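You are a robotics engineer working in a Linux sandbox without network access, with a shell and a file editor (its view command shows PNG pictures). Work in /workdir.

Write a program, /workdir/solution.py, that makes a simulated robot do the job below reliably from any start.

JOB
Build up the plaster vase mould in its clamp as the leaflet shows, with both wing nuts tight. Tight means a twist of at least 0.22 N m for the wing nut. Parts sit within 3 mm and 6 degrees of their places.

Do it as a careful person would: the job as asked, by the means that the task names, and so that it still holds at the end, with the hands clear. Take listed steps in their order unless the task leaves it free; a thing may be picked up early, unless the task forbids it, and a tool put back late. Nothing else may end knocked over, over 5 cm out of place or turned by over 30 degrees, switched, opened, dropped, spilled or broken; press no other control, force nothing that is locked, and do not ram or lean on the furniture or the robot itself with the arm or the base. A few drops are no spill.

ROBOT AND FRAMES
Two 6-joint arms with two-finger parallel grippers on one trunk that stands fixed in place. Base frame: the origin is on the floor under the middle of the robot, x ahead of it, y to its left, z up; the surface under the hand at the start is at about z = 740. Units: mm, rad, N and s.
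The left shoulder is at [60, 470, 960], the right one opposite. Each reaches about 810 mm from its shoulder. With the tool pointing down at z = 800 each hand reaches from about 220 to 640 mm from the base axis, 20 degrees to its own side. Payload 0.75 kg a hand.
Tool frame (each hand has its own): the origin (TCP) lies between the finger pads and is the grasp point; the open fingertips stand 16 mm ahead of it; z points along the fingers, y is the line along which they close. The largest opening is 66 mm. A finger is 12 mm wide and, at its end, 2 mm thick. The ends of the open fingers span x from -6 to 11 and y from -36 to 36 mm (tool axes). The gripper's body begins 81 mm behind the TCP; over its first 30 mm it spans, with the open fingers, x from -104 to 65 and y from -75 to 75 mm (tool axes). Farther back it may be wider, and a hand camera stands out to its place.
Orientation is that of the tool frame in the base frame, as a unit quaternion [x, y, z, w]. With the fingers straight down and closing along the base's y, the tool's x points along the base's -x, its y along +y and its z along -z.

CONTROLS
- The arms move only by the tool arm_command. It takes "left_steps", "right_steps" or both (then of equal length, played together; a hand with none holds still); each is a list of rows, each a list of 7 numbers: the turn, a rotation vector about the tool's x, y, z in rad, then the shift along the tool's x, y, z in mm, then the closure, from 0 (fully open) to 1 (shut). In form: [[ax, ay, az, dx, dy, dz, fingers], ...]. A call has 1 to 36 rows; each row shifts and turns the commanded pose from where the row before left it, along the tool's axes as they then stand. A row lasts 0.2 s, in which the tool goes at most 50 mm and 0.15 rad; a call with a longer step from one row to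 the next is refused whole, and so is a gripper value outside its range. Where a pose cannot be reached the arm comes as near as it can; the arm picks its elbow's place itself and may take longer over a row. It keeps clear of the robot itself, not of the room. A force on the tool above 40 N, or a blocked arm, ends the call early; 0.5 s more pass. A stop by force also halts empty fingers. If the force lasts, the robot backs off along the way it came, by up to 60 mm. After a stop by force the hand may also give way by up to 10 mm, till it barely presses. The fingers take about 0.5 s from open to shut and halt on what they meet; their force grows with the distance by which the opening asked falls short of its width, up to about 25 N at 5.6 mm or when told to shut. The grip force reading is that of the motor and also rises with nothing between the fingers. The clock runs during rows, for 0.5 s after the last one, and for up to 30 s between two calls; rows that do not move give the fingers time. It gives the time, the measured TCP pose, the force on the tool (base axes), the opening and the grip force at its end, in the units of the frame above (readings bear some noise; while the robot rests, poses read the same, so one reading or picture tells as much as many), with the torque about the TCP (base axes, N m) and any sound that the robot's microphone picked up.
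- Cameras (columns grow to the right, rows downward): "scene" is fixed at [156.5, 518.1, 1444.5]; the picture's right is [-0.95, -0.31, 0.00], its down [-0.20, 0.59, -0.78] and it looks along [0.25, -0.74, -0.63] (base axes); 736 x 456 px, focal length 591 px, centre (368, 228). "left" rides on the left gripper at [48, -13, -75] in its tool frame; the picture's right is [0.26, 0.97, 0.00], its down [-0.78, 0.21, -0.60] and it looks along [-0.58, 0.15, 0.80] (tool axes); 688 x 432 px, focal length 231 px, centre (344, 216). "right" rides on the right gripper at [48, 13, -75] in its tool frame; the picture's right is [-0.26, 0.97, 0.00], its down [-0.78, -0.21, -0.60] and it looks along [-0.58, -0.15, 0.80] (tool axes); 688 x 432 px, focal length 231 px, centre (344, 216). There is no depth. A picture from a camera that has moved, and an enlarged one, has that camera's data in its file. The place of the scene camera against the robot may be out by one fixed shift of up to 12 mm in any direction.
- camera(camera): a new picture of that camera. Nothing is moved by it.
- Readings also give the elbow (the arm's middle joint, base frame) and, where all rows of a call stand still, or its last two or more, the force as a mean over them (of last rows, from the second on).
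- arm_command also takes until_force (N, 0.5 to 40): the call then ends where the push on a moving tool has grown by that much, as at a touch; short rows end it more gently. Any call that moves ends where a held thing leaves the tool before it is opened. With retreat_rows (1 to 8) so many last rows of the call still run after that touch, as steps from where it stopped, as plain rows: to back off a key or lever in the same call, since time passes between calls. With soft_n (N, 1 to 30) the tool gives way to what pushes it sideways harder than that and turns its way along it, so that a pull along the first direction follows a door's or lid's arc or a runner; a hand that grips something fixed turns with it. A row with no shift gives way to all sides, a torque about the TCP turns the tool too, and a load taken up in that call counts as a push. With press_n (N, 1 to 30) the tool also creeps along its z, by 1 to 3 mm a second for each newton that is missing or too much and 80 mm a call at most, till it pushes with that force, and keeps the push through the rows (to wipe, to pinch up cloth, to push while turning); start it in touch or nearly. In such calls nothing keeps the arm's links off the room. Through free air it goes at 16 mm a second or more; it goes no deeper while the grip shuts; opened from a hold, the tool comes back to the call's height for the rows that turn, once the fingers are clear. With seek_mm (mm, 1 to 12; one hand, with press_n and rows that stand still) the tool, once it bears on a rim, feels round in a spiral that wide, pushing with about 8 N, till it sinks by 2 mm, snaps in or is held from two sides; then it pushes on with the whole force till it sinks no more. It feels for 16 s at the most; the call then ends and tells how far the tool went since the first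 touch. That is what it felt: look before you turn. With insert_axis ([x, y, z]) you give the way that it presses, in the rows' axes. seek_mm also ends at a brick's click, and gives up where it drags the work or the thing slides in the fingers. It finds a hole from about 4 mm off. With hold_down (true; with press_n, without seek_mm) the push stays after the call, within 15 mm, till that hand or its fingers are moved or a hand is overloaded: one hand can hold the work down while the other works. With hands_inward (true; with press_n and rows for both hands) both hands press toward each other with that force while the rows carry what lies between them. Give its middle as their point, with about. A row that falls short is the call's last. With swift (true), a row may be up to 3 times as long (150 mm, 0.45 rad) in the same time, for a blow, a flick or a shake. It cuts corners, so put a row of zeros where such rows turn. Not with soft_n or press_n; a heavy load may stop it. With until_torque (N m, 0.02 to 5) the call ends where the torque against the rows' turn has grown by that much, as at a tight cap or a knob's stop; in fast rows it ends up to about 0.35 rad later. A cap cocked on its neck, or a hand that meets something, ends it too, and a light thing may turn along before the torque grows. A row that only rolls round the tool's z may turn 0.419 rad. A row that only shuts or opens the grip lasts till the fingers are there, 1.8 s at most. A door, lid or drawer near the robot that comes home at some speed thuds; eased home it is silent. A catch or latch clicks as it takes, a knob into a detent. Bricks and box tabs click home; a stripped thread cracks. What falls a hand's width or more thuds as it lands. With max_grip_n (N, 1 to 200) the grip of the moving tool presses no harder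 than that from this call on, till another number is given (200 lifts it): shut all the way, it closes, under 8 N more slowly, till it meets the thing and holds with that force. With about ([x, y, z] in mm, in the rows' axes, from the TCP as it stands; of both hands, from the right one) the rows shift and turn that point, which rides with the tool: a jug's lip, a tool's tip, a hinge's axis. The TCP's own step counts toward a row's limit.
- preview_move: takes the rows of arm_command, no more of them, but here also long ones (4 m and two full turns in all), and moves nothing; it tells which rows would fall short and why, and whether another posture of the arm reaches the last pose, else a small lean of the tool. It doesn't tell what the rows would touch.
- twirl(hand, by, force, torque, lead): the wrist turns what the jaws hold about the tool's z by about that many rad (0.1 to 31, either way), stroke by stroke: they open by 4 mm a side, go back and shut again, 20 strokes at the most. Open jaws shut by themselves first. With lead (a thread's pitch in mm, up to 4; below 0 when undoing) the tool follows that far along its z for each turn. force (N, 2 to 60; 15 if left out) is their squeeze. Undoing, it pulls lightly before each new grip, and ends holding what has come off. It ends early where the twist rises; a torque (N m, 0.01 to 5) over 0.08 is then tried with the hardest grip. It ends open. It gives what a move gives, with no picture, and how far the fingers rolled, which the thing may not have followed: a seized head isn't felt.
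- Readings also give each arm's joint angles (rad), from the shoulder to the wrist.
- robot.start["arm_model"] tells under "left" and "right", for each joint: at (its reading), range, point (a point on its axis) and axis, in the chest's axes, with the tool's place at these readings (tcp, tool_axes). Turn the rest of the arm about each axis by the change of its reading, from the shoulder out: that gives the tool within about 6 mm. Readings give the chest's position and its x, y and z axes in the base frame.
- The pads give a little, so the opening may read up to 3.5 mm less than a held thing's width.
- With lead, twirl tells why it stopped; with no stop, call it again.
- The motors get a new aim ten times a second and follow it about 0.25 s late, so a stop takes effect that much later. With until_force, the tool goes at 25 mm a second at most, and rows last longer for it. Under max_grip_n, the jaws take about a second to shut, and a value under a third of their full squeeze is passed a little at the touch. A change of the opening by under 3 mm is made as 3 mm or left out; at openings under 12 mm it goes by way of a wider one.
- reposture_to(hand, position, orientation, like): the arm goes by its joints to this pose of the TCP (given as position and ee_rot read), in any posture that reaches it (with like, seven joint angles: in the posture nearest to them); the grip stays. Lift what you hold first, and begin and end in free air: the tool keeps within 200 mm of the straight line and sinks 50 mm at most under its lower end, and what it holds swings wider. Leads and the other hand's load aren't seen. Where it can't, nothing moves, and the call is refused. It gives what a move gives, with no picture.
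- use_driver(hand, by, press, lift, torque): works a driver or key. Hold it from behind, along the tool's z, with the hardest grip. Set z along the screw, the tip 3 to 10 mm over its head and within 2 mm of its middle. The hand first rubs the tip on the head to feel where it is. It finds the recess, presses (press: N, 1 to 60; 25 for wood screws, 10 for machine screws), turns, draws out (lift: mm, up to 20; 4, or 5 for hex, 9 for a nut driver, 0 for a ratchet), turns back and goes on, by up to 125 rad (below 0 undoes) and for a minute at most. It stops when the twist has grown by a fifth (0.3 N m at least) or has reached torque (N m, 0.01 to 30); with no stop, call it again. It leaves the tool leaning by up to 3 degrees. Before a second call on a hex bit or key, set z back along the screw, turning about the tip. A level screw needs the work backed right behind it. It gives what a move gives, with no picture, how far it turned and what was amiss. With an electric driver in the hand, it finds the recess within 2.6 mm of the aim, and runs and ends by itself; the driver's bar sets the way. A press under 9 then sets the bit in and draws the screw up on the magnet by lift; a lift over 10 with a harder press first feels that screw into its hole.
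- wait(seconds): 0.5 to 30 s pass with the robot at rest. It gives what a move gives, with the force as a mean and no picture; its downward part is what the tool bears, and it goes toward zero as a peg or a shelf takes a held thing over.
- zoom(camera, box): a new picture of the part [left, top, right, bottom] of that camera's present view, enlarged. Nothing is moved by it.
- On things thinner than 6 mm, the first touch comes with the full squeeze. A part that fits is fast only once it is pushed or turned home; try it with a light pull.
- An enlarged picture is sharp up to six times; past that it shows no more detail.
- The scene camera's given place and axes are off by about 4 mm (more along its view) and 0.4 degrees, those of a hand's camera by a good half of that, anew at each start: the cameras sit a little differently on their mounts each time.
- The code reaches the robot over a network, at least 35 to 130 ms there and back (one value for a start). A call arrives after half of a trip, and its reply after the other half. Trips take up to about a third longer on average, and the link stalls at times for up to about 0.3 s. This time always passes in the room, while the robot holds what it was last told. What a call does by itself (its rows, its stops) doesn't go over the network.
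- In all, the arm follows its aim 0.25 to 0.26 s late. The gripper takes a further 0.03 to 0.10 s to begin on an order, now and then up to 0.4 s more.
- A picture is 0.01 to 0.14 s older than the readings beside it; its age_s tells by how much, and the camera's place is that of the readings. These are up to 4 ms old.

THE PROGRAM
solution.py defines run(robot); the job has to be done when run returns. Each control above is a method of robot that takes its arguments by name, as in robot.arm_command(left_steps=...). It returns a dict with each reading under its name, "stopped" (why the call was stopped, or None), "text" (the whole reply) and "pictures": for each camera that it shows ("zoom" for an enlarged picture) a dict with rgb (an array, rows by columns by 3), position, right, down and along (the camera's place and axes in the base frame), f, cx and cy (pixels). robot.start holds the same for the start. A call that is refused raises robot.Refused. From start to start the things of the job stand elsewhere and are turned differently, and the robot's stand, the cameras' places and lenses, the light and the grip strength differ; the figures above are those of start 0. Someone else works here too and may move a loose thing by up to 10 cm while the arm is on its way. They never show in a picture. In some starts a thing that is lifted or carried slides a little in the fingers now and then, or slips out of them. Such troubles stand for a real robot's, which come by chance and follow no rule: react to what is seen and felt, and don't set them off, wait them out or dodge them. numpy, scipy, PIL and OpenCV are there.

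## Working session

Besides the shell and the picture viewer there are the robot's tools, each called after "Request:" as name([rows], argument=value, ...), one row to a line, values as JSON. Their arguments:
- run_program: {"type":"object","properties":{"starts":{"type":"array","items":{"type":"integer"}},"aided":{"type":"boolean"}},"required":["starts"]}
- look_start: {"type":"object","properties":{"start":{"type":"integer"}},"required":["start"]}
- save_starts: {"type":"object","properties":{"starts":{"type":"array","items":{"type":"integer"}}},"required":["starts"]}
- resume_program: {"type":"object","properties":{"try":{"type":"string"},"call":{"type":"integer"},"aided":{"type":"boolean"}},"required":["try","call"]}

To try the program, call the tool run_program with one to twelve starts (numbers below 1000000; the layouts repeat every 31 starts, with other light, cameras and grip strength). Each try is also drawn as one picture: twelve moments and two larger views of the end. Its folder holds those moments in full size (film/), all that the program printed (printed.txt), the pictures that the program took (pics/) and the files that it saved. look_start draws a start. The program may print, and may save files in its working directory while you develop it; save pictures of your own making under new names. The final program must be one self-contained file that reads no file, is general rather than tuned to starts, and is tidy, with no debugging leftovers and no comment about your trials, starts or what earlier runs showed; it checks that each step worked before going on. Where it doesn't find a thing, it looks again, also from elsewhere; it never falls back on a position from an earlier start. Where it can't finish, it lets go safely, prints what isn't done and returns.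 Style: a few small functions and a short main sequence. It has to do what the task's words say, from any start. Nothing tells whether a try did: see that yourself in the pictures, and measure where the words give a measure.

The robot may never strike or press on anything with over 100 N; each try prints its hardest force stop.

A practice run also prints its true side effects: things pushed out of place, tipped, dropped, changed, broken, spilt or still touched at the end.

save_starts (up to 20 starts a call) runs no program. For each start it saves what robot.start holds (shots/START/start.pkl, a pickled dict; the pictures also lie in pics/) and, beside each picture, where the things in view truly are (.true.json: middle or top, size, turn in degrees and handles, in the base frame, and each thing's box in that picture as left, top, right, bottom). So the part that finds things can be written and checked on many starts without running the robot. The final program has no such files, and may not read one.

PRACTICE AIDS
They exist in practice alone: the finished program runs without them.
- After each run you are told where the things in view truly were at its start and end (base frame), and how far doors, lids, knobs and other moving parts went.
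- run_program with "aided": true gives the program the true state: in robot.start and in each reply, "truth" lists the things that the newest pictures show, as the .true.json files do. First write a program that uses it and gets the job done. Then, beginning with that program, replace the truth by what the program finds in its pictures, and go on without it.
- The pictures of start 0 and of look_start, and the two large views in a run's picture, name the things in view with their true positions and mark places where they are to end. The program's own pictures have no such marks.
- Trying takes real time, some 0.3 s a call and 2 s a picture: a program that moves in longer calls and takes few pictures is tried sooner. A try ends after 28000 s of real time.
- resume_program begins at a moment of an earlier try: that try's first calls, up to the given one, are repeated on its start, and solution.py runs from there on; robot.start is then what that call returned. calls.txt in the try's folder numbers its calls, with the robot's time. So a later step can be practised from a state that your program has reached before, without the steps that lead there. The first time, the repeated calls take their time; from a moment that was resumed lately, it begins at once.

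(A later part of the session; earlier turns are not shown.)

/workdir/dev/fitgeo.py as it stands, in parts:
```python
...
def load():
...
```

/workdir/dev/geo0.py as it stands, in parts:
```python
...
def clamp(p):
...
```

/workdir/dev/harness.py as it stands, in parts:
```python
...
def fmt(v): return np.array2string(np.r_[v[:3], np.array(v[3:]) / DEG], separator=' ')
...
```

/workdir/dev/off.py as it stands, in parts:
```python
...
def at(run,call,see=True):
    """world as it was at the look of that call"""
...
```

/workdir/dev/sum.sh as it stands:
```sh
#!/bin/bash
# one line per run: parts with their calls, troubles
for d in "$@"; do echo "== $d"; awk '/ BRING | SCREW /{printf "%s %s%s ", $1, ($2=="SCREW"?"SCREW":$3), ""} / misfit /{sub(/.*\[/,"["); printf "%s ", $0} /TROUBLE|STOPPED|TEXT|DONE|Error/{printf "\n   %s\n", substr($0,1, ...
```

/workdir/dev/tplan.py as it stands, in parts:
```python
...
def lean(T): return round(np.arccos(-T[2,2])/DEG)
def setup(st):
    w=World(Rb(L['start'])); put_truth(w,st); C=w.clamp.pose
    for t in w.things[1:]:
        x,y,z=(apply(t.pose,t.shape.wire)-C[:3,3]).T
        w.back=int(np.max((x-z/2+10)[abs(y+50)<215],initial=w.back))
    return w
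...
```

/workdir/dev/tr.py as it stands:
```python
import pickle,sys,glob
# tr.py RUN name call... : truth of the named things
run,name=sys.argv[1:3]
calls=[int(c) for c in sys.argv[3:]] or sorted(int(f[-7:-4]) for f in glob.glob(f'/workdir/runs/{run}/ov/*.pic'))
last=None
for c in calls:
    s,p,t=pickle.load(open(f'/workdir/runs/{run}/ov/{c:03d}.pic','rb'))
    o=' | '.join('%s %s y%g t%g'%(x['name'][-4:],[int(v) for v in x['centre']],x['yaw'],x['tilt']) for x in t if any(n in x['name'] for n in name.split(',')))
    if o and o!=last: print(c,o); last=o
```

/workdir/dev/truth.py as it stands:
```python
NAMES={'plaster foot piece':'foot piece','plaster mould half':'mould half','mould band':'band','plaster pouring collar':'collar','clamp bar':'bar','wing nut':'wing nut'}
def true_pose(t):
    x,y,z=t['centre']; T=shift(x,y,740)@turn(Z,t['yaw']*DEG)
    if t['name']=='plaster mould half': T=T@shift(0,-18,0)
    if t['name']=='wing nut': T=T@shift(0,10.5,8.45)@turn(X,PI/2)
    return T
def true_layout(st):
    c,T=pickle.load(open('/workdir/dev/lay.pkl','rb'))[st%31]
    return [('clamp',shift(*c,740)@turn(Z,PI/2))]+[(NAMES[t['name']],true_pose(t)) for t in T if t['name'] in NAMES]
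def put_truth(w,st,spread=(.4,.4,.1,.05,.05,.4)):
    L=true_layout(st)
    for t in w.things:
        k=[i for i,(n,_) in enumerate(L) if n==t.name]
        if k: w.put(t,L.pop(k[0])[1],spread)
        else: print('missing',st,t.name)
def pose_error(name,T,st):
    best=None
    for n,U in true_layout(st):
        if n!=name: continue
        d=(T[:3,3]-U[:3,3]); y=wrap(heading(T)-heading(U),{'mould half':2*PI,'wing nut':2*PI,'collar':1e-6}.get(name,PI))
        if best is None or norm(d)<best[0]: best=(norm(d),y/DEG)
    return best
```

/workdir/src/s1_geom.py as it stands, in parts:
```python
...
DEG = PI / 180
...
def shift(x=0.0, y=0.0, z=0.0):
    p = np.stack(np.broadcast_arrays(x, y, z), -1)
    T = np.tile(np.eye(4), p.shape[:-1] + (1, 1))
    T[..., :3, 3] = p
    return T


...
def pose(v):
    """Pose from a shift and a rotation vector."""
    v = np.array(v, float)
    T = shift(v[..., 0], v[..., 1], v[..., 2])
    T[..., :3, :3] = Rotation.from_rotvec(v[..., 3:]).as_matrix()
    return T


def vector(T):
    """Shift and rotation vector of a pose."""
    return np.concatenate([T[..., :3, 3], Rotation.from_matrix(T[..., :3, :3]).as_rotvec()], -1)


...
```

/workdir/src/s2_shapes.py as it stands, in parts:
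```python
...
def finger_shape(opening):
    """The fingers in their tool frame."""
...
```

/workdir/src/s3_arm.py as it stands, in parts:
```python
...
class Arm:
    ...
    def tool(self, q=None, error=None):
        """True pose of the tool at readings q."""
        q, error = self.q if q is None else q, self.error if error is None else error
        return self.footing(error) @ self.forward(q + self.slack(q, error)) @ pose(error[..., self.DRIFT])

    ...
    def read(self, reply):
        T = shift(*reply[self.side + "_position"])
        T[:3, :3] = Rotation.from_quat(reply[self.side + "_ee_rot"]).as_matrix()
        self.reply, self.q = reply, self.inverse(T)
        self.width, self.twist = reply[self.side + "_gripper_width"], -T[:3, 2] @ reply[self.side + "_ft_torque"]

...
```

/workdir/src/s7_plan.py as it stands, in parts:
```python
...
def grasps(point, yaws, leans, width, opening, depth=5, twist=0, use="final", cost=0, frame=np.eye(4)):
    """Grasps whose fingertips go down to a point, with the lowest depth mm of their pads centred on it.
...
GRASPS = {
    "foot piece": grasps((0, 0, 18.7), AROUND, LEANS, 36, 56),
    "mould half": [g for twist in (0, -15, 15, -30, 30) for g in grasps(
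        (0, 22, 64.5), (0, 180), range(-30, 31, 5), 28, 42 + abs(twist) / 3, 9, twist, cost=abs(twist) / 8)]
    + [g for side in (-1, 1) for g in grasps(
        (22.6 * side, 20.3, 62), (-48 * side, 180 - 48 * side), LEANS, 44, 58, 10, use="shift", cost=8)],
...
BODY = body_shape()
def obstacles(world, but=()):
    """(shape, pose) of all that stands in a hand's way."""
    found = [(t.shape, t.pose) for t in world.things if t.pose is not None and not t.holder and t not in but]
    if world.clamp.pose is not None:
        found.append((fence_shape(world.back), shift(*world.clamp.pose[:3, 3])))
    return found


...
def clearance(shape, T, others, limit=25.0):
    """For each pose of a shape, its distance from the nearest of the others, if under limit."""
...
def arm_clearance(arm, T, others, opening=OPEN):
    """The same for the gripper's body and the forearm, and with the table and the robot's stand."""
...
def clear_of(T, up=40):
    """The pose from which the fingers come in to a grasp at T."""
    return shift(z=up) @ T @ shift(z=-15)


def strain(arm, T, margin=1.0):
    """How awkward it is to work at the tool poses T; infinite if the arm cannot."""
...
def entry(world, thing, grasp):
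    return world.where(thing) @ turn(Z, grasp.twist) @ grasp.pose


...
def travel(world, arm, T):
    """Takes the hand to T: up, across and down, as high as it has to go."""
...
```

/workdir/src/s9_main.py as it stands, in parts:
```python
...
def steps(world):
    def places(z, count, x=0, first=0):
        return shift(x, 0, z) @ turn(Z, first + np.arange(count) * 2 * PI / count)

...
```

View /workdir/pics/a.png

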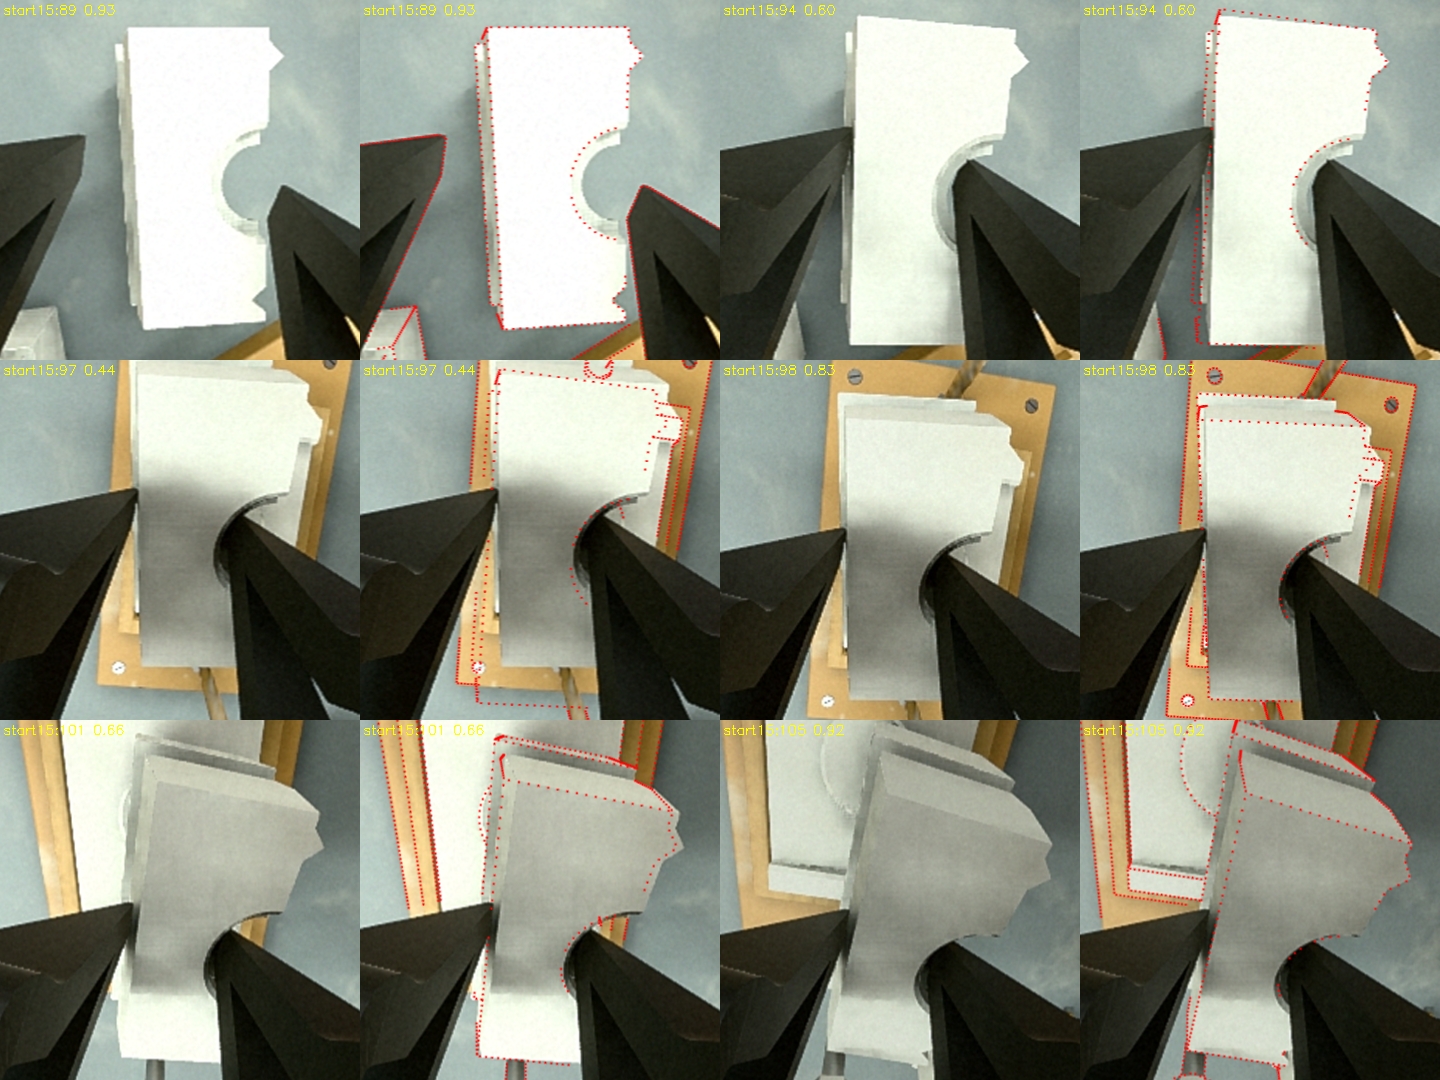

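```bash
cd /workdir; export OMP_NUM_THREADS=1 OPENBLAS_NUM_THREADS=1; cat > /tmp/t.py <<'E'
exec(open('/workdir/dev/off.py').read())
w,arm,pic=at('022_start15',94)
seat=steps(w)[1][1]; t=arm.held
class Stop(Exception): pass
def fol(path,**k):
    U=arm.tool(np.array(path))
    for u in U:
        H=u@t.pose
        print(fmt(vector(inv(w.clamp.pose)@H)),' '.join('%5.1f'%clearance(t.shape,H[None],[o],50.)[0] for o in obstacles(w)))
arm.follow=fol
travel(w,arm,shift(z=32)@seat.on()@seat.places[0]@shift(y=4)@inv(t.pose))
E
python3 /tmp/t.py; grep -n "^9[3-9] " runs/022_start15/calls.txt; dev/sum.sh $(ls runs | grep -E "^0(1[5-9]|2[01])") | grep -c . ; grep -h "dheld" runs/0{1[5-9],2}*/log.txt | python3 -c "
import sys,re
n=0
for l in sys.stdin:
    v=[float(x) for x in l.split('dheld[')[1].split(']')[0].split()]; n+=1
    if max(map(abs,v[:3]))>5 or max(map(abs,v[3:]))>8: print(l.strip()[:150])
print(n)"
```

```text
[180.8 -38.8  25.2   0.2   1.2 -37.2]  29.6  50.0  50.0  50.0  25.1  50.0  50.0  50.0  50.0
[180.7 -38.8  38.7   0.2   1.2 -37.2]  29.7  50.0  50.0  50.0  25.2  50.0  50.0  50.0  50.0
[180.6 -38.8  59.8   0.2   1.2 -37.2]  43.2  50.0  50.0  50.0  25.3  50.0  50.0  50.0  50.0
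[180.5 -38.7  86.3   0.2   1.2 -37.2]  50.0  50.0  50.0  50.0  29.2  50.0  50.0  50.0  50.0
[180.4 -38.6 115.7   0.2   1.2 -37.2]  50.0  50.0  50.0  50.0  36.3  50.0  50.0  50.0  50.0
[180.3 -38.5 145.1   0.2   1.3 -37.2]  50.0  50.0  50.0  50.0  50.0  50.0  50.0  50.0  50.0
[180.3 -38.4 171.6   0.2   1.3 -37.2]  49.7  50.0  50.0  50.0  50.0  50.0  50.0  50.0  50.0
[180.2 -38.2 192.6   0.2   1.3 -37.2]  50.0  50.0  50.0  50.0  50.0  50.0  50.0  50.0  50.0
[180.2 -38.2 206.1   0.2   1.3 -37.2]  50.0  50.0  50.0  50.0  50.0  50.0  50.0  50.0  50.0
[180.2 -38.1 210.7   0.2   1.3 -37.2]  50.0  50.0  50.0  50.0  50.0  50.0  50.0  50.0  50.0
[179.9 -38.2 210.8   0.1   1.4 -37. ]  50.0  50.0  50.0  50.0  50.0  50.0  50.0  50.0  50.0
[179.2 -38.5 210.8  -0.1   1.7 -36.4]  50.0  50.0  50.0  50.0  50.0  50.0  50.0  50.0  50.0
[177.9 -38.9 211.   -0.6   2.1 -35.3]  50.0  50.0  50.0  50.0  50.0  50.0  50.0  50.0  50.0
[176.2 -39.6 211.2  -1.2   2.8 -33.8]  50.0  50.0  50.0  50.0  50.0  50.0  50.0  50.0  50.0
[174.  -40.4 211.5  -1.9   3.6 -31.9]  50.0  50.0  50.0  50.0  50.0  50.0  50.0  50.0  50.0
[171.5 -41.4 212.   -2.8   4.6 -29.5]  50.0  50.0  50.0  50.0  50.0  50.0  50.0  50.0  50.0
[168.6 -42.5 212.5  -3.8   5.7 -26.8]  50.0  50.0  50.0  50.0  50.0  50.0  50.0  50.0  50.0
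[165.4 -43.8 213.2  -5.    7.  -23.6]  50.0  50.0  50.0  50.0  50.0  50.0  50.0  50.0  50.0
[162.  -45.2 213.9  -6.1   8.4 -20. ]  50.0  50.0  50.0  50.0  50.0  50.0  50.0  50.0  50.0
[158.4 -46.7 214.9  -7.4  10.  -16.1]  50.0  50.0  50.0  50.0  50.0  50.0  50.0  50.0  50.0
[154.8 -48.3 215.9  -8.7  11.6 -11.7]  50.0  50.0  50.0  50.0  50.0  50.0  50.0  50.0  50.0
[151.1 -49.9 217.1  -9.9  13.3  -7. ]  50.0  50.0  50.0  50.0  50.0  50.0  50.0  50.0  50.0
[147.6 -51.5 218.4 -11.2  15.1  -1.9]  50.0  50.0  50.0  50.0  50.0  50.0  50.0  50.0  50.0
[144.1 -52.9 219.7 -12.4  16.9   3.5]  50.0  50.0  50.0  50.0  50.0  50.0  50.0  50.0  50.0
[140.8 -54.2 221.1 -13.6  18.8   9.2]  50.0  50.0  50.0  50.0  50.0  50.0  50.0  50.0  50.0
[137.7 -55.3 222.6 -14.7  20.6  15.3]  50.0  50.0  50.0  50.0  50.0  50.0  50.0  50.0  50.0
[134.8 -56.1 224.  -15.6  22.5  21.6]  49.6  50.0  50.0  50.0  50.0  50.0  50.0  50.0  50.0
[132.1 -56.5 225.3 -16.5  24.2  28.2]  48.2  50.0  50.0  50.0  50.0  50.0  50.0  50.0  50.0
[129.6 -56.4 226.5 -17.2  25.8  35. ]  44.9  50.0  50.0  50.0  50.0  50.0  50.0  50.0  50.0
[127.2 -55.8 227.7 -17.7  27.4  42. ]  41.2  50.0  50.0  50.0  50.0  50.0  50.0  50.0  50.0
[125.  -54.6 228.7 -18.1  28.8  49.1]  41.0  50.0  50.0  50.0  50.0  50.0  50.0  50.0  50.0
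[122.9 -52.8 229.5 -18.3  30.   56.4]  40.4  50.0  50.0  50.0  50.0  50.0  50.0  50.0  50.0
[120.7 -50.4 230.2 -18.4  30.9  63.8]  39.4  50.0  50.0  50.0  50.0  50.0  50.0  50.0  50.0
[118.4 -47.4 230.8 -18.2  31.7  71.2]  39.1  50.0  50.0  50.0  50.0  50.0  50.0  50.0  50.0
[116.1 -43.8 231.3 -17.9  32.2  78.7]  39.7  50.0  50.0  50.0  50.0  50.0  50.0  50.0  50.0
[113.5 -39.5 231.8 -17.5  32.5  86.1]  41.2  50.0  50.0  50.0  50.0  50.0  50.0  50.0  50.0
[110.7 -34.8 232.2 -16.9  32.4  93.5]  43.6  50.0  50.0  50.0  50.0  50.0  50.0  50.0  50.0
[107.6 -29.6 232.7 -16.1  32.1 100.7]  46.7  50.0  50.0  50.0  50.0  50.0  50.0  50.0  50.0
[104.2 -24.  233.2 -15.3  31.5 107.9]  50.0  50.0  50.0  50.0  50.0  50.0  50.0  50.0  50.0
[100.5 -18.2 233.9 -14.3  30.6 114.8]  50.0  50.0  50.0  50.0  50.0  50.0  50.0  50.0  50.0
[ 96.6 -12.2 234.7 -13.3  29.4 121.5]  50.0  50.0  50.0  50.0  50.0  50.0  50.0  50.0  50.0
[ 92.4  -6.1 235.7 -12.2  27.9 128. ]  50.0  50.0  50.0  50.0  50.0  50.0  50.0  50.0  50.0
[ 88.    0.  236.9 -11.   26.2 134.1]  50.0  50.0  50.0  50.0  50.0  50.0  50.0  50.0  50.0
[ 83.5   6.  238.3  -9.9  24.3 140. ]  50.0  50.0  50.0  50.0  50.0  50.0  50.0  50.0  50.0
[ 79.   11.8 239.9  -8.7  22.1 145.5]  50.0  50.0  50.0  50.0  50.0  50.0  50.0  50.0  50.0
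[ 74.5  17.4 241.6  -7.6  19.9 150.6]  50.0  50.0  50.0  50.0  50.0  50.0  50.0  50.0  50.0
[ 70.   22.6 243.4  -6.5  17.6 155.3]  50.0  50.0  50.0  50.0  50.0  50.0  50.0  50.0  50.0
[ 65.7  27.5 245.3  -5.4  15.2 159.7]  50.0  50.0  50.0  50.0  50.0  50.0  50.0  50.0  50.0
[ 61.7  32.  247.2  -4.5  12.8 163.6]  50.0  50.0  50.0  50.0  50.0  50.0  50.0  50.0  50.0
[ 57.9  36.  249.1  -3.6  10.5 167.1]  50.0  50.0  50.0  50.0  50.0  50.0  50.0  50.0  50.0
[ 54.4  39.6 250.9  -2.8   8.3 170.2]  50.0  50.0  50.0  50.0  50.0  50.0  50.0  50.0  50.0
[ 51.3  42.7 252.6  -2.1   6.3 172.8]  50.0  50.0  50.0  50.0  50.0  50.0  50.0  50.0  50.0
[ 48.6  45.3 254.1  -1.5   4.5 175. ]  50.0  50.0  50.0  50.0  50.0  50.0  50.0  50.0  50.0
[ 46.4  47.5 255.4  -1.    2.9 176.8]  50.0  50.0  50.0  50.0  50.0  50.0  50.0  50.0  50.0
[ 44.6  49.2 256.5  -0.6   1.7 178.2]  50.0  50.0  50.0  50.0  50.0  50.0  50.0  50.0  50.0
[ 43.3  50.4 257.2  -0.4   0.8 179.2]  50.0  50.0  50.0  50.0  50.0  50.0  50.0  50.0  50.0
[ 42.6  51.1 257.7  -0.2   0.2 179.8]  50.0  50.0  50.0  50.0  50.0  50.0  50.0  50.0  50.0
[  42.3   51.3  257.8    0.1   -0.  -180. ]  50.0  50.0  50.0  50.0  50.0  50.0  50.0  50.0  50.0
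[  40.7   49.2  253.2    0.1   -0.  -180. ]  50.0  50.0  50.0  50.0  50.0  50.0  50.0  50.0  50.0
[  36.1   43.5  239.7    0.1   -0.  -180. ]  50.0  50.0  50.0  50.0  50.0  50.0  50.0  50.0  50.0
[  29.6   35.2  218.7    0.1   -0.  -180. ]  50.0  50.0  50.0  50.0  50.0  50.0  50.0  50.0  50.0
[  22.3   25.9  192.3    0.1   -0.  -180. ]  31.0  50.0  50.0  50.0  50.0  50.0  50.0  50.0  50.0
[  15.2   16.9  162.9    0.1   -0.  -180. ]  18.5  50.0  50.0  50.0  50.0  50.0  50.0  50.0  50.0
[   9.2    9.3  133.6    0.    -0.  -180. ]  18.9  50.0  50.0  50.0  50.0  50.0  50.0  50.0  50.0
[   4.7    3.5  107.1    0.    -0.  -180. ]  22.6  50.0  50.0  50.0  50.0  50.0  50.0  50.0  50.0
[   1.7   -0.3   86.1    0.    -0.  -180. ]  25.2  50.0  50.0  39.9  50.0  50.0  50.0  50.0  50.0
[  -0.    -2.4   72.6    0.    -0.  -180. ]  27.7  50.0  50.0  26.5  50.0  50.0  50.0  50.0  50.0
[ -0.5  -3.1  68.    0.    0.  180. ]  27.6  50.0  50.0  22.0  50.0  50.0  50.0  50.0  50.0
93:93 225.2 s arm_command
94:94 225.3 s camera
95:95 235.0 s arm_command
96:96 242.2 s arm_command
97:97 242.2 s camera
98:98 242.8 s camera
99:99 245.4 s arm_command
78
34 look r cl93 fo81 wi53 dtool [-0.1  0.3  0.1  0.   0.   0. ] dheld[  1.1  -0.    2.  -10.4 -22.3   5.2]
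35 look r cl95 fo85 wi96 dtool [-0.2  0.1 -0.1  0.   0.1  0. ] dheld[-1.3 -0.3 -0.7 10.3 -2.  11.2]
35 look r cl84 ba100 wi85 dtool [-0.5  0.2 -0.3  0.   0.1  0.1] dheld[  3.7  -3.5   2.7  -7.  -20.4  -1.6]
131 look l cl83 fo95 mo92 mo69 dtool [-0.   0.1 -0.3  0.   0.  -0. ] dheld[-4.6 -0.5 -1.5  1.4  2.8 18.3]
151 look r ba100 mo89 co96 wi90 wi85 dtool [-0.3 -0.1  0.  -0.1 -0.2  0. ] dheld[ 7.9 -1.7 -0.8  0.1 -4.1  4.5]
251 look r cl98 ba98 ba95 fo87 dtool [-0.   1.8 -0.2  0.2 -0.3  0. ] dheld[ 0.1  1.4 -6.   6.8  0.8  0.3]
59 look r cl97 ba97 ba100 fo73 mo100 dtool [ 0.1  0.3 -0.2  0.1  0.  -0.1] dheld[11.4 -1.9 -0.4 -0.1 -8.2  3.7]
77 look r cl99 ba98 ba91 mo81 wi100 dtool [ 0.2  0.  -0.2  0.1  0.  -0. ] dheld[-10.1  -1.6  -0.3  -0.4   6.5  -2.4]
119 look l ba100 mo90 co87 dtool [ 0.   0.2  0.  -0.1 -0.   0.1] dheld[-12.7  -1.1   0.2  -0.1   8.1  -5.2]
94 look r ba98 mo96 co62 dtool [ 0.   0.3 -0.1 -0.1  0.   0.1] dheld[ 7.5 -2.   1.5 -0.3 -4.8  2.8]
138 look r cl100 ba95 ba82 mo93 co93 wi86 wi94 dtool [ 0.  -0.2 -0.2 -0.   0.  -0. ] dheld[-5.7 -2.3  0.   0.1  4.  11.9]
372 look r cl95 fo86 mo100 wi98 dtool [-0.   0.1 -0.3 -0.  -0.1  0.1] dheld[  2.1   1.1  -0.1   0.7  -0.7 -18.9]
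70 look r fo54 mo92 co93 dtool [-0.1 -0.1  0.  -0.  -0.  -0. ] dheld[ -0.6 -17.   -3.8 -32.8   6.2  11.3]
56 look r mo73 wi87 dtool [-0.3 -0.3 -0.2 -0.   0.  -0. ] dheld[-2.4  0.3 -1.3  0.5  2.7 15.4]
97 look r cl84 ba83 fo65 mo79 mo85 wi72 dtool [-0.1 -0.2 -0.3  0.   0.  -0. ] dheld[-3.1 -2.1 -1.3  0.6  2.6 14.5]
124 look r cl85 ba96 ba92 fo90 mo62 wi96 wi55 dtool [-0.   0.5 -0.3  0.  -0.   0.1] dheld[-14.1  -4.2   0.9  -2.4  10.1  -4. ]
151 look l cl92 fo98 mo98 mo87 co100 dtool [ 0.1  0.1 -0.5 -0.   0.   0. ] dheld[-10.   -1.   -0.5   0.2   6.8  -3.1]
167 look l cl93 ba99 mo100 co100 wi79 dtool [-0.3 -0.1 -0.4 -0.   0.1  0. ] dheld[-13.1  -2.1   0.3  -0.2   8.4  -4.6]
98 look l cl89 ba100 ba100 fo80 mo83 dtool [-0.1  0.  -0.1  0.   0.  -0. ] dheld[ 28.5  -5.7   0.4  -3.8 -19.7   4.5]
101 look l cl89 ba100 fo96 mo66 dtool [ 0.1 -0.1  0.1 -0.1 -0.1  0. ] dheld[ 6.8  3.   1.3  2.1 -5.2 -7.6]
105 look l cl87 ba100 fo81 mo91 co96 dtool [-0.2  0.1 -0.   0.1  0.1 -0. ] dheld[ 6.8 -1.1  4.3  0.4 -5.9 -5.6]
60 look l cl94 ba92 fo89 mo81 mo92 co98 dtool [-0.1  0.3 -0.5  0.   0.   0. ] dheld[ 16.5  -2.9  -1.8  -1.8 -10.7  10. ]
77 look l cl85 ba100 fo78 mo85 mo90 co97 wi100 dtool [-0.1  0.3 -0.1 -0.1  0.1  0. ] dheld[-2.9 -6.   2.3 -3.8 -0.6 -5.6]
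168 look l ba97 mo93 co98 wi77 dtool [ 0.1 -0.3 -0.4 -0.  -0.  -0.1] dheld[-9.7  5.  -1.9  3.   6.1 -6.2]
365 look l cl90 wi100 dtool [-0.3  0.2 -0.6  0.  -0.3 -0. ] dheld[ -0.5   2.1  -0.5  -0.8   1.8 -10.1]
161 look l cl96 ba76 fo82 mo90 co97 wi90 wi100 dtool [ 0.  -0.3  0.2 -0.  -0.1  0. ] dheld[  1.3   1.3  13.6 -17.3  -1.3   0.7]
208 look l cl86 ba100 ba79 fo88 mo82 co98 wi93 wi100 dtool [0.1 0.3 0.5 0.1 0.  0.1] dheld[ -0.8  -3.2 -11.8   4.4  -3.8  -0.2]
415
```

```bash
cd /workdir; export OMP_NUM_THREADS=1 OPENBLAS_NUM_THREADS=1; sed -n '/ 64 BRING/,/139 BRING/p' runs/022_start13/log.txt | cut -c1-170 | sed -n '18,75p'; python3 dev/tr.py 022_start13 half,piece | head -20
```

```text
 76   travel [ 0.3  3.3 -2.5 -0.4  1.2  0.2]
 78   travel [ 3.   2.1  9.4 -1.4 -0.  -0.2]
 79 look l cl96 ba96 ba95 fo93 mo94 wi81 dtool [-0.9 -0.1 -0.1  0.4 -0.2  0.2] 
 80   travel [ 1.2  2.2 -0.8  0.5  0.2 -0. ]
 81 look l cl96 ba100 ba95 fo73 mo90 co93 wi!49 dtool [-0.6  0.8 -0.3 -0.1 -0.1 -0.1] 
 82   travel [-0.4 -0.   3.5 -0.2 -0.2  0. ]
 83 look l cl93 mo86 dtool [-0.2  0.1  2.  -0.1  0.1  0.1] 
 84   travel [ 0.   1.2 -1.5  0.4  0.2 -0. ]
 85 look l cl93 ba100 fo88 mo91 co97 wi86 dtool [-0.  -0.6 -1.3 -0.1 -0.2  0.1] 
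 85   search mould half 0.39
 85   locate mould half True [ -18.9 -130.    -0.    -0.1    0.   171.1]
 85   plan right goal final w28 lean 29 t301
 85 PICK right mould half w28 lean 29 tw -14 at [ -18.9 -130.    -0.    -0.1    0.   171.1] t301
 86   travel [ 1.5 -1.5 -3.   0.5  1.  -0. ]
 88   travel [ 7.6 -5.3 10.8  0.4 -1.2 -0.2]
 89 look r cl79 ba74 ba!38 fo52 mo91 mo85 co89 wi58 dtool [ 1.2  1.1  2.3  0.4 -0.2  0. ] 
 90   move  miss [ 1.6 -1.6  3.9  0.1 -0.8 -0. ] F [ 1.3 -0.5  2.5]
 91 look r cl83 ba76 fo50 mo88 mo94 wi64 dtool [ 0.2 -0.1 -0.   0.1  0.   0. ] 
 92   move  miss [ 1.1  0.1  2.8 -0.  -0.2  0.2] F [-8.6 -6.5  1.5]
 92   trim True [ 1.1  0.1  2.8 -0.  -0.2  0.2]
 93   move  miss [ 2.3 -0.9  2.6  0.3 -0.1 -0.2] F [-14.2  -9.    0.6]
 94   grip 0 -> 32.8 27.8N
 95   move  miss [ 5.1  3.1 16.7  1.  -1.4 -0. ] F [-0.4 -0.2 -7.2]
 96 look r cl84 ba80 fo52 mo86 mo!31 wi73 dtool [-0.1 -0.2 -0.1  0.  -0.  -0. ] dheld[ 0.  0. -0. -0.  0. -0.]
 97 look r cl84 ba83 fo65 mo79 mo85 wi72 dtool [-0.1 -0.2 -0.3  0.   0.  -0. ] dheld[-3.1 -2.1 -1.3  0.6  2.6 14.5]
 97   pick in hand vs plan [-3.7  0.2  1.3  0.6  3.  14.3]
 97   plan right goal final w28 lean 26 t332
 97 INSERT  t332
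 98   travel [ -2.5  -1.1 -10.1  -0.7   0.9  -0.3]
 99 look r cl80 ba89 ba88 mo89 mo82 co97 wi67 wi60 dtool [-0.8 -0.1 -0.8 -0.2  0.   0. ] dheld[ 0.4 -0.2  0.1 -0.1 -0.4 -0.2]
100   move  miss [-1.2 -0.5 -3.5 -0.3  0.5  0.1] F [2.  1.3 1.7]
101 look r cl85 ba93 ba89 fo82 mo83 co97 wi50 dtool [-0.  -0.   0.2  0.   0.1 -0.1] dheld[-0.1  0.2 -0.1  0.2  0.1  0.1]
102   move  miss [ 1.1 -0.2  1.1 -0.1 -0.  -0.1] F [-7.2 -6.3 -1.7]
104   trim True [ 0.1 -0.3  0.4 -0.   0.   0.4]
105 look r cl86 ba92 ba94 fo82 mo82 co89 wi59 dtool [ 0.  -0.1 -0.  -0.  -0.  -0.1] dheld[-0.3 -0.2  0.1 -0.2  0.2 -0.1]
106   follow [   2.6   -1.8   48.3    1.3   -0.1 -179.8] F [-1.6 -1.3 -0.6]
107   follow [   0.9   -1.7   39.2    0.5   -0.2 -179.4] F [0.  1.4 1. ]
107   move touch miss [ 0.6 -1.4 -5.2 -0.3  0.1 -0.6] F [0.  1.4 1. ]
108 look r cl90 ba88 ba91 fo79 mo81 co90 wi65 dtool [ 0.1 -0.1 -0.  -0.1  0.   0. ] dheld[ 0.6 -0.   0.  -0.  -0.5 -0. ]
109   follow [   0.6    0.9   38.1    0.2    0.2 -179.5] F [10.9 11.6 -5.1]
109   move touch miss [ 1.4 -1.6  1.1 -0.1 -0.1 -0.5] F [10.9 11.6 -5.1]
112   trim True [-0.2  0.3 -0.4 -0.2 -0.2  0.1]
112   insert [ -1.2  -0.8  39.6  -0.3  -0.2 179.9]
113   grip 44.4 -> 44.4 0.0N
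114   move  miss [ 0.5  1.5 -0.5  0.1 -0.1 -0.5] F [-0.7 -0.8 -4.7]
115 look r cl85 ba95 ba91 fo86 mo94 mo96 co98 wi70 wi50 dtool [ 0.2 -0.2 -0.2  0.1 -0.   0. ] 
115   release fo[  -0.9   -0.2   19.1    0.3   -0.4 -179.9] mo[  -1.5   -4.    36.9   -0.4   -0.1 -178.7]
115   misfit mould half [3.9 0.9 1.3]
115 TROUBLE the mould half does not sit right
115   plan right goal final w28 lean 14 t364
115 PICK right mould half w28 lean 14 tw 0 at [  -1.5   -4.    36.9   -0.4   -0.1 -178.7] t364
116   travel [ 0.5 -1.  -4.3 -0.5  0.3 -0.2]
117 look r cl83 ba98 ba72 fo86 mo89 wi67 wi56 dtool [-0.1  0.2  0.3 -0.2 -0.2  0. ] 
118   move  miss [-1.5 -1.7 -2.9 -0.5  0.2 -0.3] F [1.5 1.6 3.1]
119 look r cl87 ba96 ba75 fo82 mo79 wi83 wi58 dtool [-0.1 -0.1 -0.  -0.   0.1  0. ] 
120   move  miss [ 0.1  0.2 -0.5  0.   0.  -0.1] F [3.2 2.2 3. ]
120   trim True [ 0.1  0.2 -0.5  0.   0.  -0.1]
121   move  miss [ 1.   0.3 -0.3  0.2 -0.2  0.4] F [-3.2 -2.6  2.3]
3 iece [508, -225, 754] y72 t0 | half [580, 16, 780] y-96 t0 | half [414, 200, 780] y-82 t0
32 iece [504, -228, 774] y72 t2 | half [580, 16, 780] y-96 t0 | half [414, 200, 780] y-82 t0
34 iece [441, -28, 804] y90 t1 | half [580, 16, 780] y-96 t0 | half [414, 200, 780] y-82 t0
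36 iece [441, -29, 791] y90 t1 | half [580, 16, 780] y-96 t0 | half [414, 200, 780] y-82 t0
39 iece [441, -29, 783] y90 t1 | half [580, 16, 780] y-96 t0 | half [414, 200, 780] y-82 t0
42 iece [441, -31, 773] y90 t0 | half [580, 16, 780] y-96 t0 | half [414, 200, 780] y-82 t0
46 iece [440, -31, 772] y90 t0 | half [580, 16, 780] y-96 t0 | half [414, 200, 780] y-82 t0
67 iece [440, -31, 772] y90 t0 | half [586, -35, 780] y-99 t0 | half [414, 200, 780] y-82 t0
69 iece [440, -31, 772] y90 t0 | half [588, -53, 780] y-98 t0 | half [414, 200, 780] y-82 t0
96 iece [440, -31, 772] y90 t0 | half [583, -54, 793] y-99 t1 | half [414, 200, 780] y-82 t0
97 iece [440, -31, 772] y90 t0 | half [583, -54, 794] y-99 t1 | half [414, 200, 780] y-82 t0
99 iece [440, -31, 772] y90 t0 | half [465, -30, 859] y-90 t2 | half [414, 200, 780] y-82 t0
101 iece [440, -31, 772] y90 t0 | half [462, -30, 840] y-90 t2 | half [414, 200, 780] y-82 t0
105 iece [440, -31, 772] y90 t0 | half [461, -31, 830] y-90 t2 | half [414, 200, 780] y-82 t0
108 iece [440, -31, 772] y90 t0 | half [459, -30, 820] y-89 t2 | half [414, 200, 780] y-82 t0
115 iece [440, -31, 772] y90 t0 | half [462, -31, 816] y-89 t0 | half [414, 200, 780] y-82 t0
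124 iece [439, -30, 772] y90 t0 | half [457, -28, 832] y-93 t7 | half [414, 200, 780] y-82 t0
126 iece [439, -30, 772] y90 t0 | half [462, -30, 851] y-90 t3 | half [414, 200, 780] y-82 t0
128 iece [439, -30, 772] y90 t0 | half [460, -30, 835] y-90 t3 | half [414, 200, 780] y-82 t0
131 iece [439, -30, 772] y90 t0 | half [460, -30, 829] y-90 t3 | half [414, 200, 780] y-82 t0
```

```bash
cd /workdir; for f in runs/0{1[2-9],2}*/log.txt; do grep -H -B3 "STOPPED.*left the tool" $f | cut -c1-150; done | head -60; ls runs | wc -l; ls runs | tr '\n' ' '; grep -h "is not where" runs/0{1[2-9],2}*/log.txt | wc -l; nproc; free -g
```

```text
runs/020_start9/log.txt- 33 TROUBLE the right arm was stopped: stopped in row 6 (right hand): the arm was blocked; the commanded pose is now the measu
runs/020_start9/log.txt- 33   plan right table final w36 lean 44 t141
runs/020_start9/log.txt- 33 SET_DOWN  t141
runs/020_start9/log.txt: 34 STOPPED arm_command stopped in row 5 (right hand): the held thing left the tool; the commanded pose is now the measured on
--
runs/020_start9/log.txt- 71   move  miss [ -0.8  61.5 -28.4   0.1   1.7   1. ] F [12.7 17.4 -1.2]
runs/020_start9/log.txt- 74 TEXT right hand out of reach, approached as far as the arm can: row 1 (row 1: the arm would meet the robot's body; short b
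runs/020_start9/log.txt- 74   trim False [  2.1  43.9 -32.9  -3.2   2.2  -1.6]
runs/020_start9/log.txt: 75 STOPPED arm_command stopped in row 4 (right hand): the held thing left the tool; the commanded pose is now the measured on
--
runs/020_start9/log.txt-106 TROUBLE the right arm was stopped: stopped in row 6 (right hand): the arm was blocked; the commanded pose is now the measu
runs/020_start9/log.txt-106   plan right table final w36 lean 41 t372
runs/020_start9/log.txt-106 SET_DOWN  t372
runs/020_start9/log.txt:107 STOPPED arm_command stopped in row 9 (right hand): the held thing left the tool; the commanded pose is now the measured on
runs/022_start13/log.txt-527   roll 0.04 -> 2.87 aim 2.90 twist 0.30 F [-0.9 -0.3  1.2]
runs/022_start13/log.txt-528   roll 0.04 -> 2.90 aim 2.94 twist 0.33 F [1.4 1.7 0.4]
runs/022_start13/log.txt-529   roll 0.04 -> 2.93 aim 2.98 twist 0.49 F [5.3 5.3 5.2]
runs/022_start13/log.txt:530 STOPPED arm_command stopped in row 4 (right hand): the held thing left the tool; the commanded pose is now the measured o
runs/022_start4/log.txt-565   trim True [ 0.7 -0.5  2.5 -0.2 -0.2 -0.3]
runs/022_start4/log.txt-566   move  miss [ 0.1 -0.4  0.5 -0.  -0.3 -0.2] F [-4.2  6.1  2.3]
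runs/022_start4/log.txt-567   grip 0 -> 11.1 32.8N
runs/022_start4/log.txt:568 STOPPED arm_command stopped in row 6 (left hand): the held thing left the tool; the commanded pose is now the measured one
--
runs/022_start4/log.txt-752   roll 0.04 -> 2.75 aim 2.78 twist 0.37 F [ 0.7 -0.4 -7.8]
runs/022_start4/log.txt-753   roll 0.04 -> 2.79 aim 2.82 twist 0.39 F [ 3.2 -3.2 -5.6]
runs/022_start4/log.txt-754   roll 0.04 -> 2.83 aim 2.86 twist 0.43 F [ 4.3 -4.2 -4.7]
runs/022_start4/log.txt:755 STOPPED arm_command stopped in row 4 (left hand): the held thing left the tool; the commanded pose is now the measured one
runs/022_start9/log.txt-206   move touch miss [ -1.1   7.2 -31.4   2.3   1.4   0. ] F [ 2.3 -3.7 29.3]
runs/022_start9/log.txt-207 look l cl88 ba100 ba!49 fo88 mo79 co98 wi90 wi100 dtool [ 0.1 -0.2 -0.3  0.   0.1  0. ] dheld[ 0. -0.  0. -0. -0.  0.]
runs/022_start9/log.txt-208 look l cl86 ba100 ba79 fo88 mo82 co98 wi93 wi100 dtool [0.1 0.3 0.5 0.1 0.  0.1] dheld[ -0.8  -3.2 -11.8   4.4  -3.8  -0.2
runs/022_start9/log.txt:209 STOPPED arm_command stopped in row 3 (left hand): the held thing left the tool; the commanded pose is now the measured one
54
002_start0 003_start0 004_start0 005_start0 005_start4 005_start8 006_start0 007_start0 007_start13 007_start2 007_start8 008_start4 009_start1 009_start10 009_start11 009_start12 009_start14 009_start17 009_start19 009_start3 009_start5 009_start6 009_start7 009_start9 010_start11 010_start9 011_start18 011_start4 011_start9 012_start4 013_start9 014_start18 014_start4 014_start9 015_start0 015_start1 015_start12 015_start3 016_start3 017_start3 018_start3 019_start3 020_start0 020_start11 020_start13 020_start18 020_start4 020_start9 021_start18 022_start13 022_start15 022_start3 022_start4 022_start9 27
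2
               total        used        free      shared  buff/cache   available
Mem:               3           0           3           0           0           3
Swap:              0           0           0
```

```bash
cd /workdir; export OMP_NUM_THREADS=1 OPENBLAS_NUM_THREADS=1; cp -r src bak/src_022; cat dev/tplan.py dev/sub.py; python3 - <<'E'
import pickle
L=pickle.load(open('dev/lay.pkl','rb'))
print(type(L), len(L), list(L)[:40] if isinstance(L,dict) else '')
for k in (16,17):
    c,T=L[k]; print(k,c)
    for t in T: print('  ',t['name'],[round(a-b) for a,b in zip(t['centre'],[*c,740])],t['yaw'],t['size'])
E
```

```text
exec(open('/workdir/dev/off.py').read())
L=pickle.load(open('/workdir/runs/009_start1/log.pkl','rb'))
def why(w,t):
    out=[]
    for arm in w.arms:
        G=GRASPS[t.name]; E=np.array([entry(w,t,g) for g in G]); c=strain(arm,E); ok=np.flatnonzero(np.isfinite(c)); best=(-99,'')
        for k in ok:
            U=E[k]; U=np.array([U, clear_of(U,0),clear_of(U,20),clear_of(U)])
            names=[o.name for o in w.things if o is not t]+['fence']; r=[]
            for n,o in zip(names,obstacles(w,[t])):
                r+=[(arm_clearance(arm,U,[o]).min()+2,'body-'+n),(clearance(finger_shape(G[k].opening),U,[o]).min(),'fing-'+n)]
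            m=min(r)
            if m[0]>best[0]: best=(round(float(m[0]),1),m[1],int(lean(U[0])),round(float(c[k]),1))
        out.append((arm.side[0],len(ok),*best))
    return str(out)
def lean(T): return round(np.arccos(-T[2,2])/DEG)
def setup(st):
    w=World(Rb(L['start'])); put_truth(w,st); C=w.clamp.pose
    for t in w.things[1:]:
        x,y,z=(apply(t.pose,t.shape.wire)-C[:3,3]).T
        w.back=int(np.max((x-z/2+10)[abs(y+50)<215],initial=w.back))
    return w
def bring(w,t,seat,ahead=()):
    global out
    out+='|'+'*'*bool(ahead)+t.name[:2]
    for _ in range(12):
        try: arm,g,T,kind=plan(w,t,seat.on()@seat.places,not ahead,ahead)
        except Trouble:
            out+=' FAIL'+('held' if t.holder else why(w,t))
            if t.holder: t.holder.held=t.holder=None
            if not ahead: t.pose=seat.on()@seat.places[0]; t.placed=True
            return
        if arm is not t.holder:
            E=entry(w,t,g); out+=' %s%d'%(arm.side[0],lean(E))+('t%d'%(g.twist/DEG) if g.twist else '')+({11:'h',14:'H',32:'D',44:'C'}.get(g.width,''))
            if t.holder: t.holder.held=None
            arm.q=arm.joints(E if not t.holder else shift(z=35)@E)[0]; t.pose=inv(g.pose); t.holder=arm; arm.held=t; arm.grasp=g; arm.width=g.width; t.disturbed=True
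        else:
            out+='/%d'%lean(T@g.pose)+{'air':'A','goal':'','table':'T' if T[2,2]>.9 else 'L'}[kind]
            if kind=='air': arm.q=arm.joints(T@g.pose)[0]; continue
            t.pose=T; t.holder=arm.held=None
            if kind=='goal': t.placed=True; return
            if ahead: return
def screw(w,n,tq):
    global out
    a,t=fork_post(w,n); out+=' s%s%d'%(a.side[0],round(np.arccos(t[2,2])/DEG))
find_clamp=park=lambda *a:None
if __name__=='__main__':
  for st in map(int,sys.argv[1:]):
    w=setup(st); t0=time.time(); out=''; build(w)
    print(st,w.back,out,round(time.time()-t0),flush=True)
def sub(f,*pairs):
    f='/workdir/'+f; s=open(f).read()
    for a,b in zip(pairs[::2],pairs[1::2]):
        assert a in s,(f,a); s=s.replace(a,b)
    open(f,'w').write(s)
def between(f,a,b,new):
    f='/workdir/'+f; s=open(f).read(); i=s.index(a); j=s.index(b,i) if b else len(s)
    open(f,'w').write(s[:i]+new+s[j:])
<class 'dict'> 20 [0, 1, 2, 3, 4, 5, 6, 7, 8, 9, 10, 11, 12, 13, 14, 15, 16, 17, 18, 19]
16 [440.  70.]
   plaster foot piece [83, -188, 14] 98.0 [112.0, 80.0, 29.0]
   plaster mould half [30, 214, 40] 147.0 [88.0, 44.0, 80.0]
   plaster mould half [75, 126, 40] 176.0 [88.0, 44.0, 80.0]
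   mould band [-121, -182, 8] 23.0 [91.0, 122.0, 16.0]
   plaster pouring collar [-158, 207, 14] 3.0 [54.0, 54.0, 29.0]
   clamp bar [-164, 15, 7] -90.0 [200.0, 46.0, 14.0]
   wing nut [-102, -25, 8] 168.0 [39.0, 17.0, 21.0]
   wing nut [124, -71, 8] 112.0 [39.0, 17.0, 21.0]
   firing rod [-85, 340, 23] 0.0 [140.0, 5.0, 5.0]
   drilled post [55, 380, 98] -90.0 [30.0, 30.0, 178.0]
17 [ 540. -130.]
   plaster foot piece [87, -201, 14] -51.0 [112.0, 80.0, 29.0]
   plaster mould half [128, 250, 40] -96.0 [88.0, 44.0, 80.0]
   plaster mould half [-9, 254, 40] -73.0 [88.0, 44.0, 80.0]
   mould band [-64, -169, 8] -97.0 [91.0, 122.0, 16.0]
   plaster pouring collar [-110, 261, 14] -170.0 [54.0, 54.0, 29.0]
   clamp bar [-157, 30, 7] 68.0 [200.0, 46.0, 14.0]
   wing nut [-139, 179, 8] -84.0 [39.0, 17.0, 21.0]
   wing nut [-175, -129, 8] -52.0 [39.0, 17.0, 21.0]
   firing rod [-85, 340, 23] 0.0 [140.0, 5.0, 5.0]
   firing rod [-85, 380, 23] 0.0 [140.0, 5.0, 5.0]
   firing rod [-85, 420, 23] 0.0 [140.0, 5.0, 5.0]
   drilled post [55, 380, 98] -90.0 [30.0, 30.0, 178.0]
   rod rest [-40, 380, 13] -90.0 [120.0, 260.0, 27.0]
```

```bash
cd /workdir; export OMP_NUM_THREADS=1 OPENBLAS_NUM_THREADS=1; cat > /tmp/t.py <<'E'
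import sys; sys.argv=['x']
exec(open('/workdir/dev/tplan.py').read().split("if __name__")[0])
def table(w,t,G,arms=None,top=12):
  rows=[]
  for arm in arms or w.arms:
    E=np.array([entry(w,t,g) for g in G]); c=strain(arm,E)
    for k in np.flatnonzero(np.isfinite(c)):
        U=E[k]; U=np.array([U, clear_of(U,0),clear_of(U,20),clear_of(U)]); r=[]
        names=[o.name for o in w.things if o is not t]+['fence']
        for n,o in zip(names,obstacles(w,[t])):
            r+=[(round(arm_clearance(arm,U,[o]).min()+2,1),'body-'+n),(round(clearance(finger_shape(G[k].opening),U,[o]).min(),1),'fing-'+n)]
        own=clearance(finger_shape(G[k].opening),U[:2],[(t.shape,t.pose)]).min()
        rows.append((min(r),arm.side[0],G[k].width,int(G[k].twist/DEG),lean(U[0]),round(c[k],1),round(clearance(BODY,U,obstacles(w)[-1:]).min(),1),round(own,1),int(np.arctan2(U[0,1,2],U[0,0,2])/DEG),int(U[0,2,0]>0)))
  for r in sorted(rows,reverse=True)[:top]: print(r)
if __name__=='__main__':
  w=setup(17); t=max(w.halves,key=lambda t:t.pose[0,3])
  table(w,t,GRASPS[t.name]); print()
  G=[g for side in (-1,1) for g in grasps((26.8*side,6,66),(-90,90),range(-49,50,7),25,38,8,use='shift')]
  table(w,t,G); print()
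  G=[g for side in (-1,1) for g in grasps((26*side,11,66),(-68*side,180-68*side),range(-49,50,7),27,42,8,use='shift')]
  table(w,t,G); print()
  w=setup(16); t=max(w.nuts,key=lambda t:t.pose[0,3]); print(w.back)
  table(w,t,GRASPS[t.name])
E
cp /tmp/t.py dev/why.py; python3 /tmp/t.py | sed 's/np.float64//g'
```

```text
(((-24.3), 'body-fence'), 'l', 44, 0, 35, (2.8), (-26.3), (4.7), -48, 0)
(((-27.2), 'body-fence'), 'l', 44, 0, 42, (2.3), (-29.2), (4.4), -48, 0)
(((-27.2), 'body-fence'), 'l', 44, 0, 35, (2.5), (-29.2), (4.5), -48, 1)
(((-28.6), 'body-fence'), 'l', 44, 0, 42, (2.3), (-30.6), (4.4), -48, 1)

(((6.0), 'body-mould half'), 'l', 25, 0, 42, (2.8), (25.0), (0.0), -6, 0)
(((-0.0), 'body-mould half'), 'l', 25, 0, 42, (2.6), (25.0), (-2.0), -6, 1)
(((-2.4), 'body-fence'), 'l', 25, 0, 35, (1.6), (-4.4), (0.9), -6, 0)
(((-2.4), 'body-fence'), 'l', 25, 0, 28, (3.0), (-4.4), (0.4), -6, 1)
(((-2.5), 'body-fence'), 'l', 25, 0, 35, (1.5), (-4.5), (-0.6), -6, 1)
(((-3.0), 'body-mould half'), 'l', 25, 0, 49, (3.0), (25.0), (-1.3), -6, 0)
(((-3.0), 'body-fence'), 'l', 25, 0, 49, (4.1), (-5.0), (-1.3), -6, 0)
(((-3.0), 'body-fence'), 'l', 25, 0, 42, (2.4), (-5.0), (-2.0), -6, 1)
(((-3.0), 'body-fence'), 'l', 25, 0, 42, (2.3), (-5.0), (0.0), -6, 0)
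(((-5.3), 'body-mould half'), 'l', 25, 0, 49, (3.0), (25.0), (-4.4), -6, 1)
(((-13.9), 'body-mould half'), 'l', 25, 0, 49, (4.2), (-5.0), (-4.4), -6, 1)

(((-4.1), 'body-fence'), 'l', 27, 0, 28, (2.9), (-6.1), (3.1), -28, 0)
(((-9.7), 'body-fence'), 'l', 27, 0, 35, (1.5), (-11.7), (2.9), -27, 0)
(((-14.7), 'body-fence'), 'l', 27, 0, 42, (4.0), (-16.7), (2.6), -28, 0)

146
(((1.9), 'body-clamp'), 'l', 32, 0, 35, (3.2), (25.0), (6.6), -23, 0)
(((1.9), 'body-clamp'), 'l', 32, 0, 35, (2.8), (25.0), (6.5), -23, 1)
(((0.4), 'fing-fence'), 'r', 32, 0, 35, (2.5), (25.0), (3.0), 47, 0)
(((-2.0), 'fing-fence'), 'r', 32, 0, 42, (3.3), (6.0), (6.4), 67, 0)
(((-2.3), 'body-clamp'), 'l', 32, 0, 42, (3.5), (25.0), (6.4), -23, 0)
(((-3.4), 'body-clamp'), 'l', 14, 0, 35, (2.2), (25.0), (2.7), -48, 0)
(((-4.7), 'body-foot piece'), 'r', 32, 0, 42, (3.3), (-5.4), (6.8), 66, 1)
(((-4.8), 'body-clamp'), 'l', 32, 0, 42, (3.6), (25.0), (6.8), -23, 1)
(((-12.3), 'body-clamp'), 'l', 11, 0, 42, (3.2), (11.1), (2.0), -68, 0)
(((-13.6), 'body-clamp'), 'r', 38, 0, 50, (5.9), (25.0), (7.6), 22, 0)
(((-13.9), 'body-clamp'), 'r', 38, 0, 45, (4.7), (25.0), (7.7), 22, 1)
(((-15.3), 'body-clamp'), 'l', 11, 0, 42, (3.2), (10.4), (1.4), -67, 1)
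```

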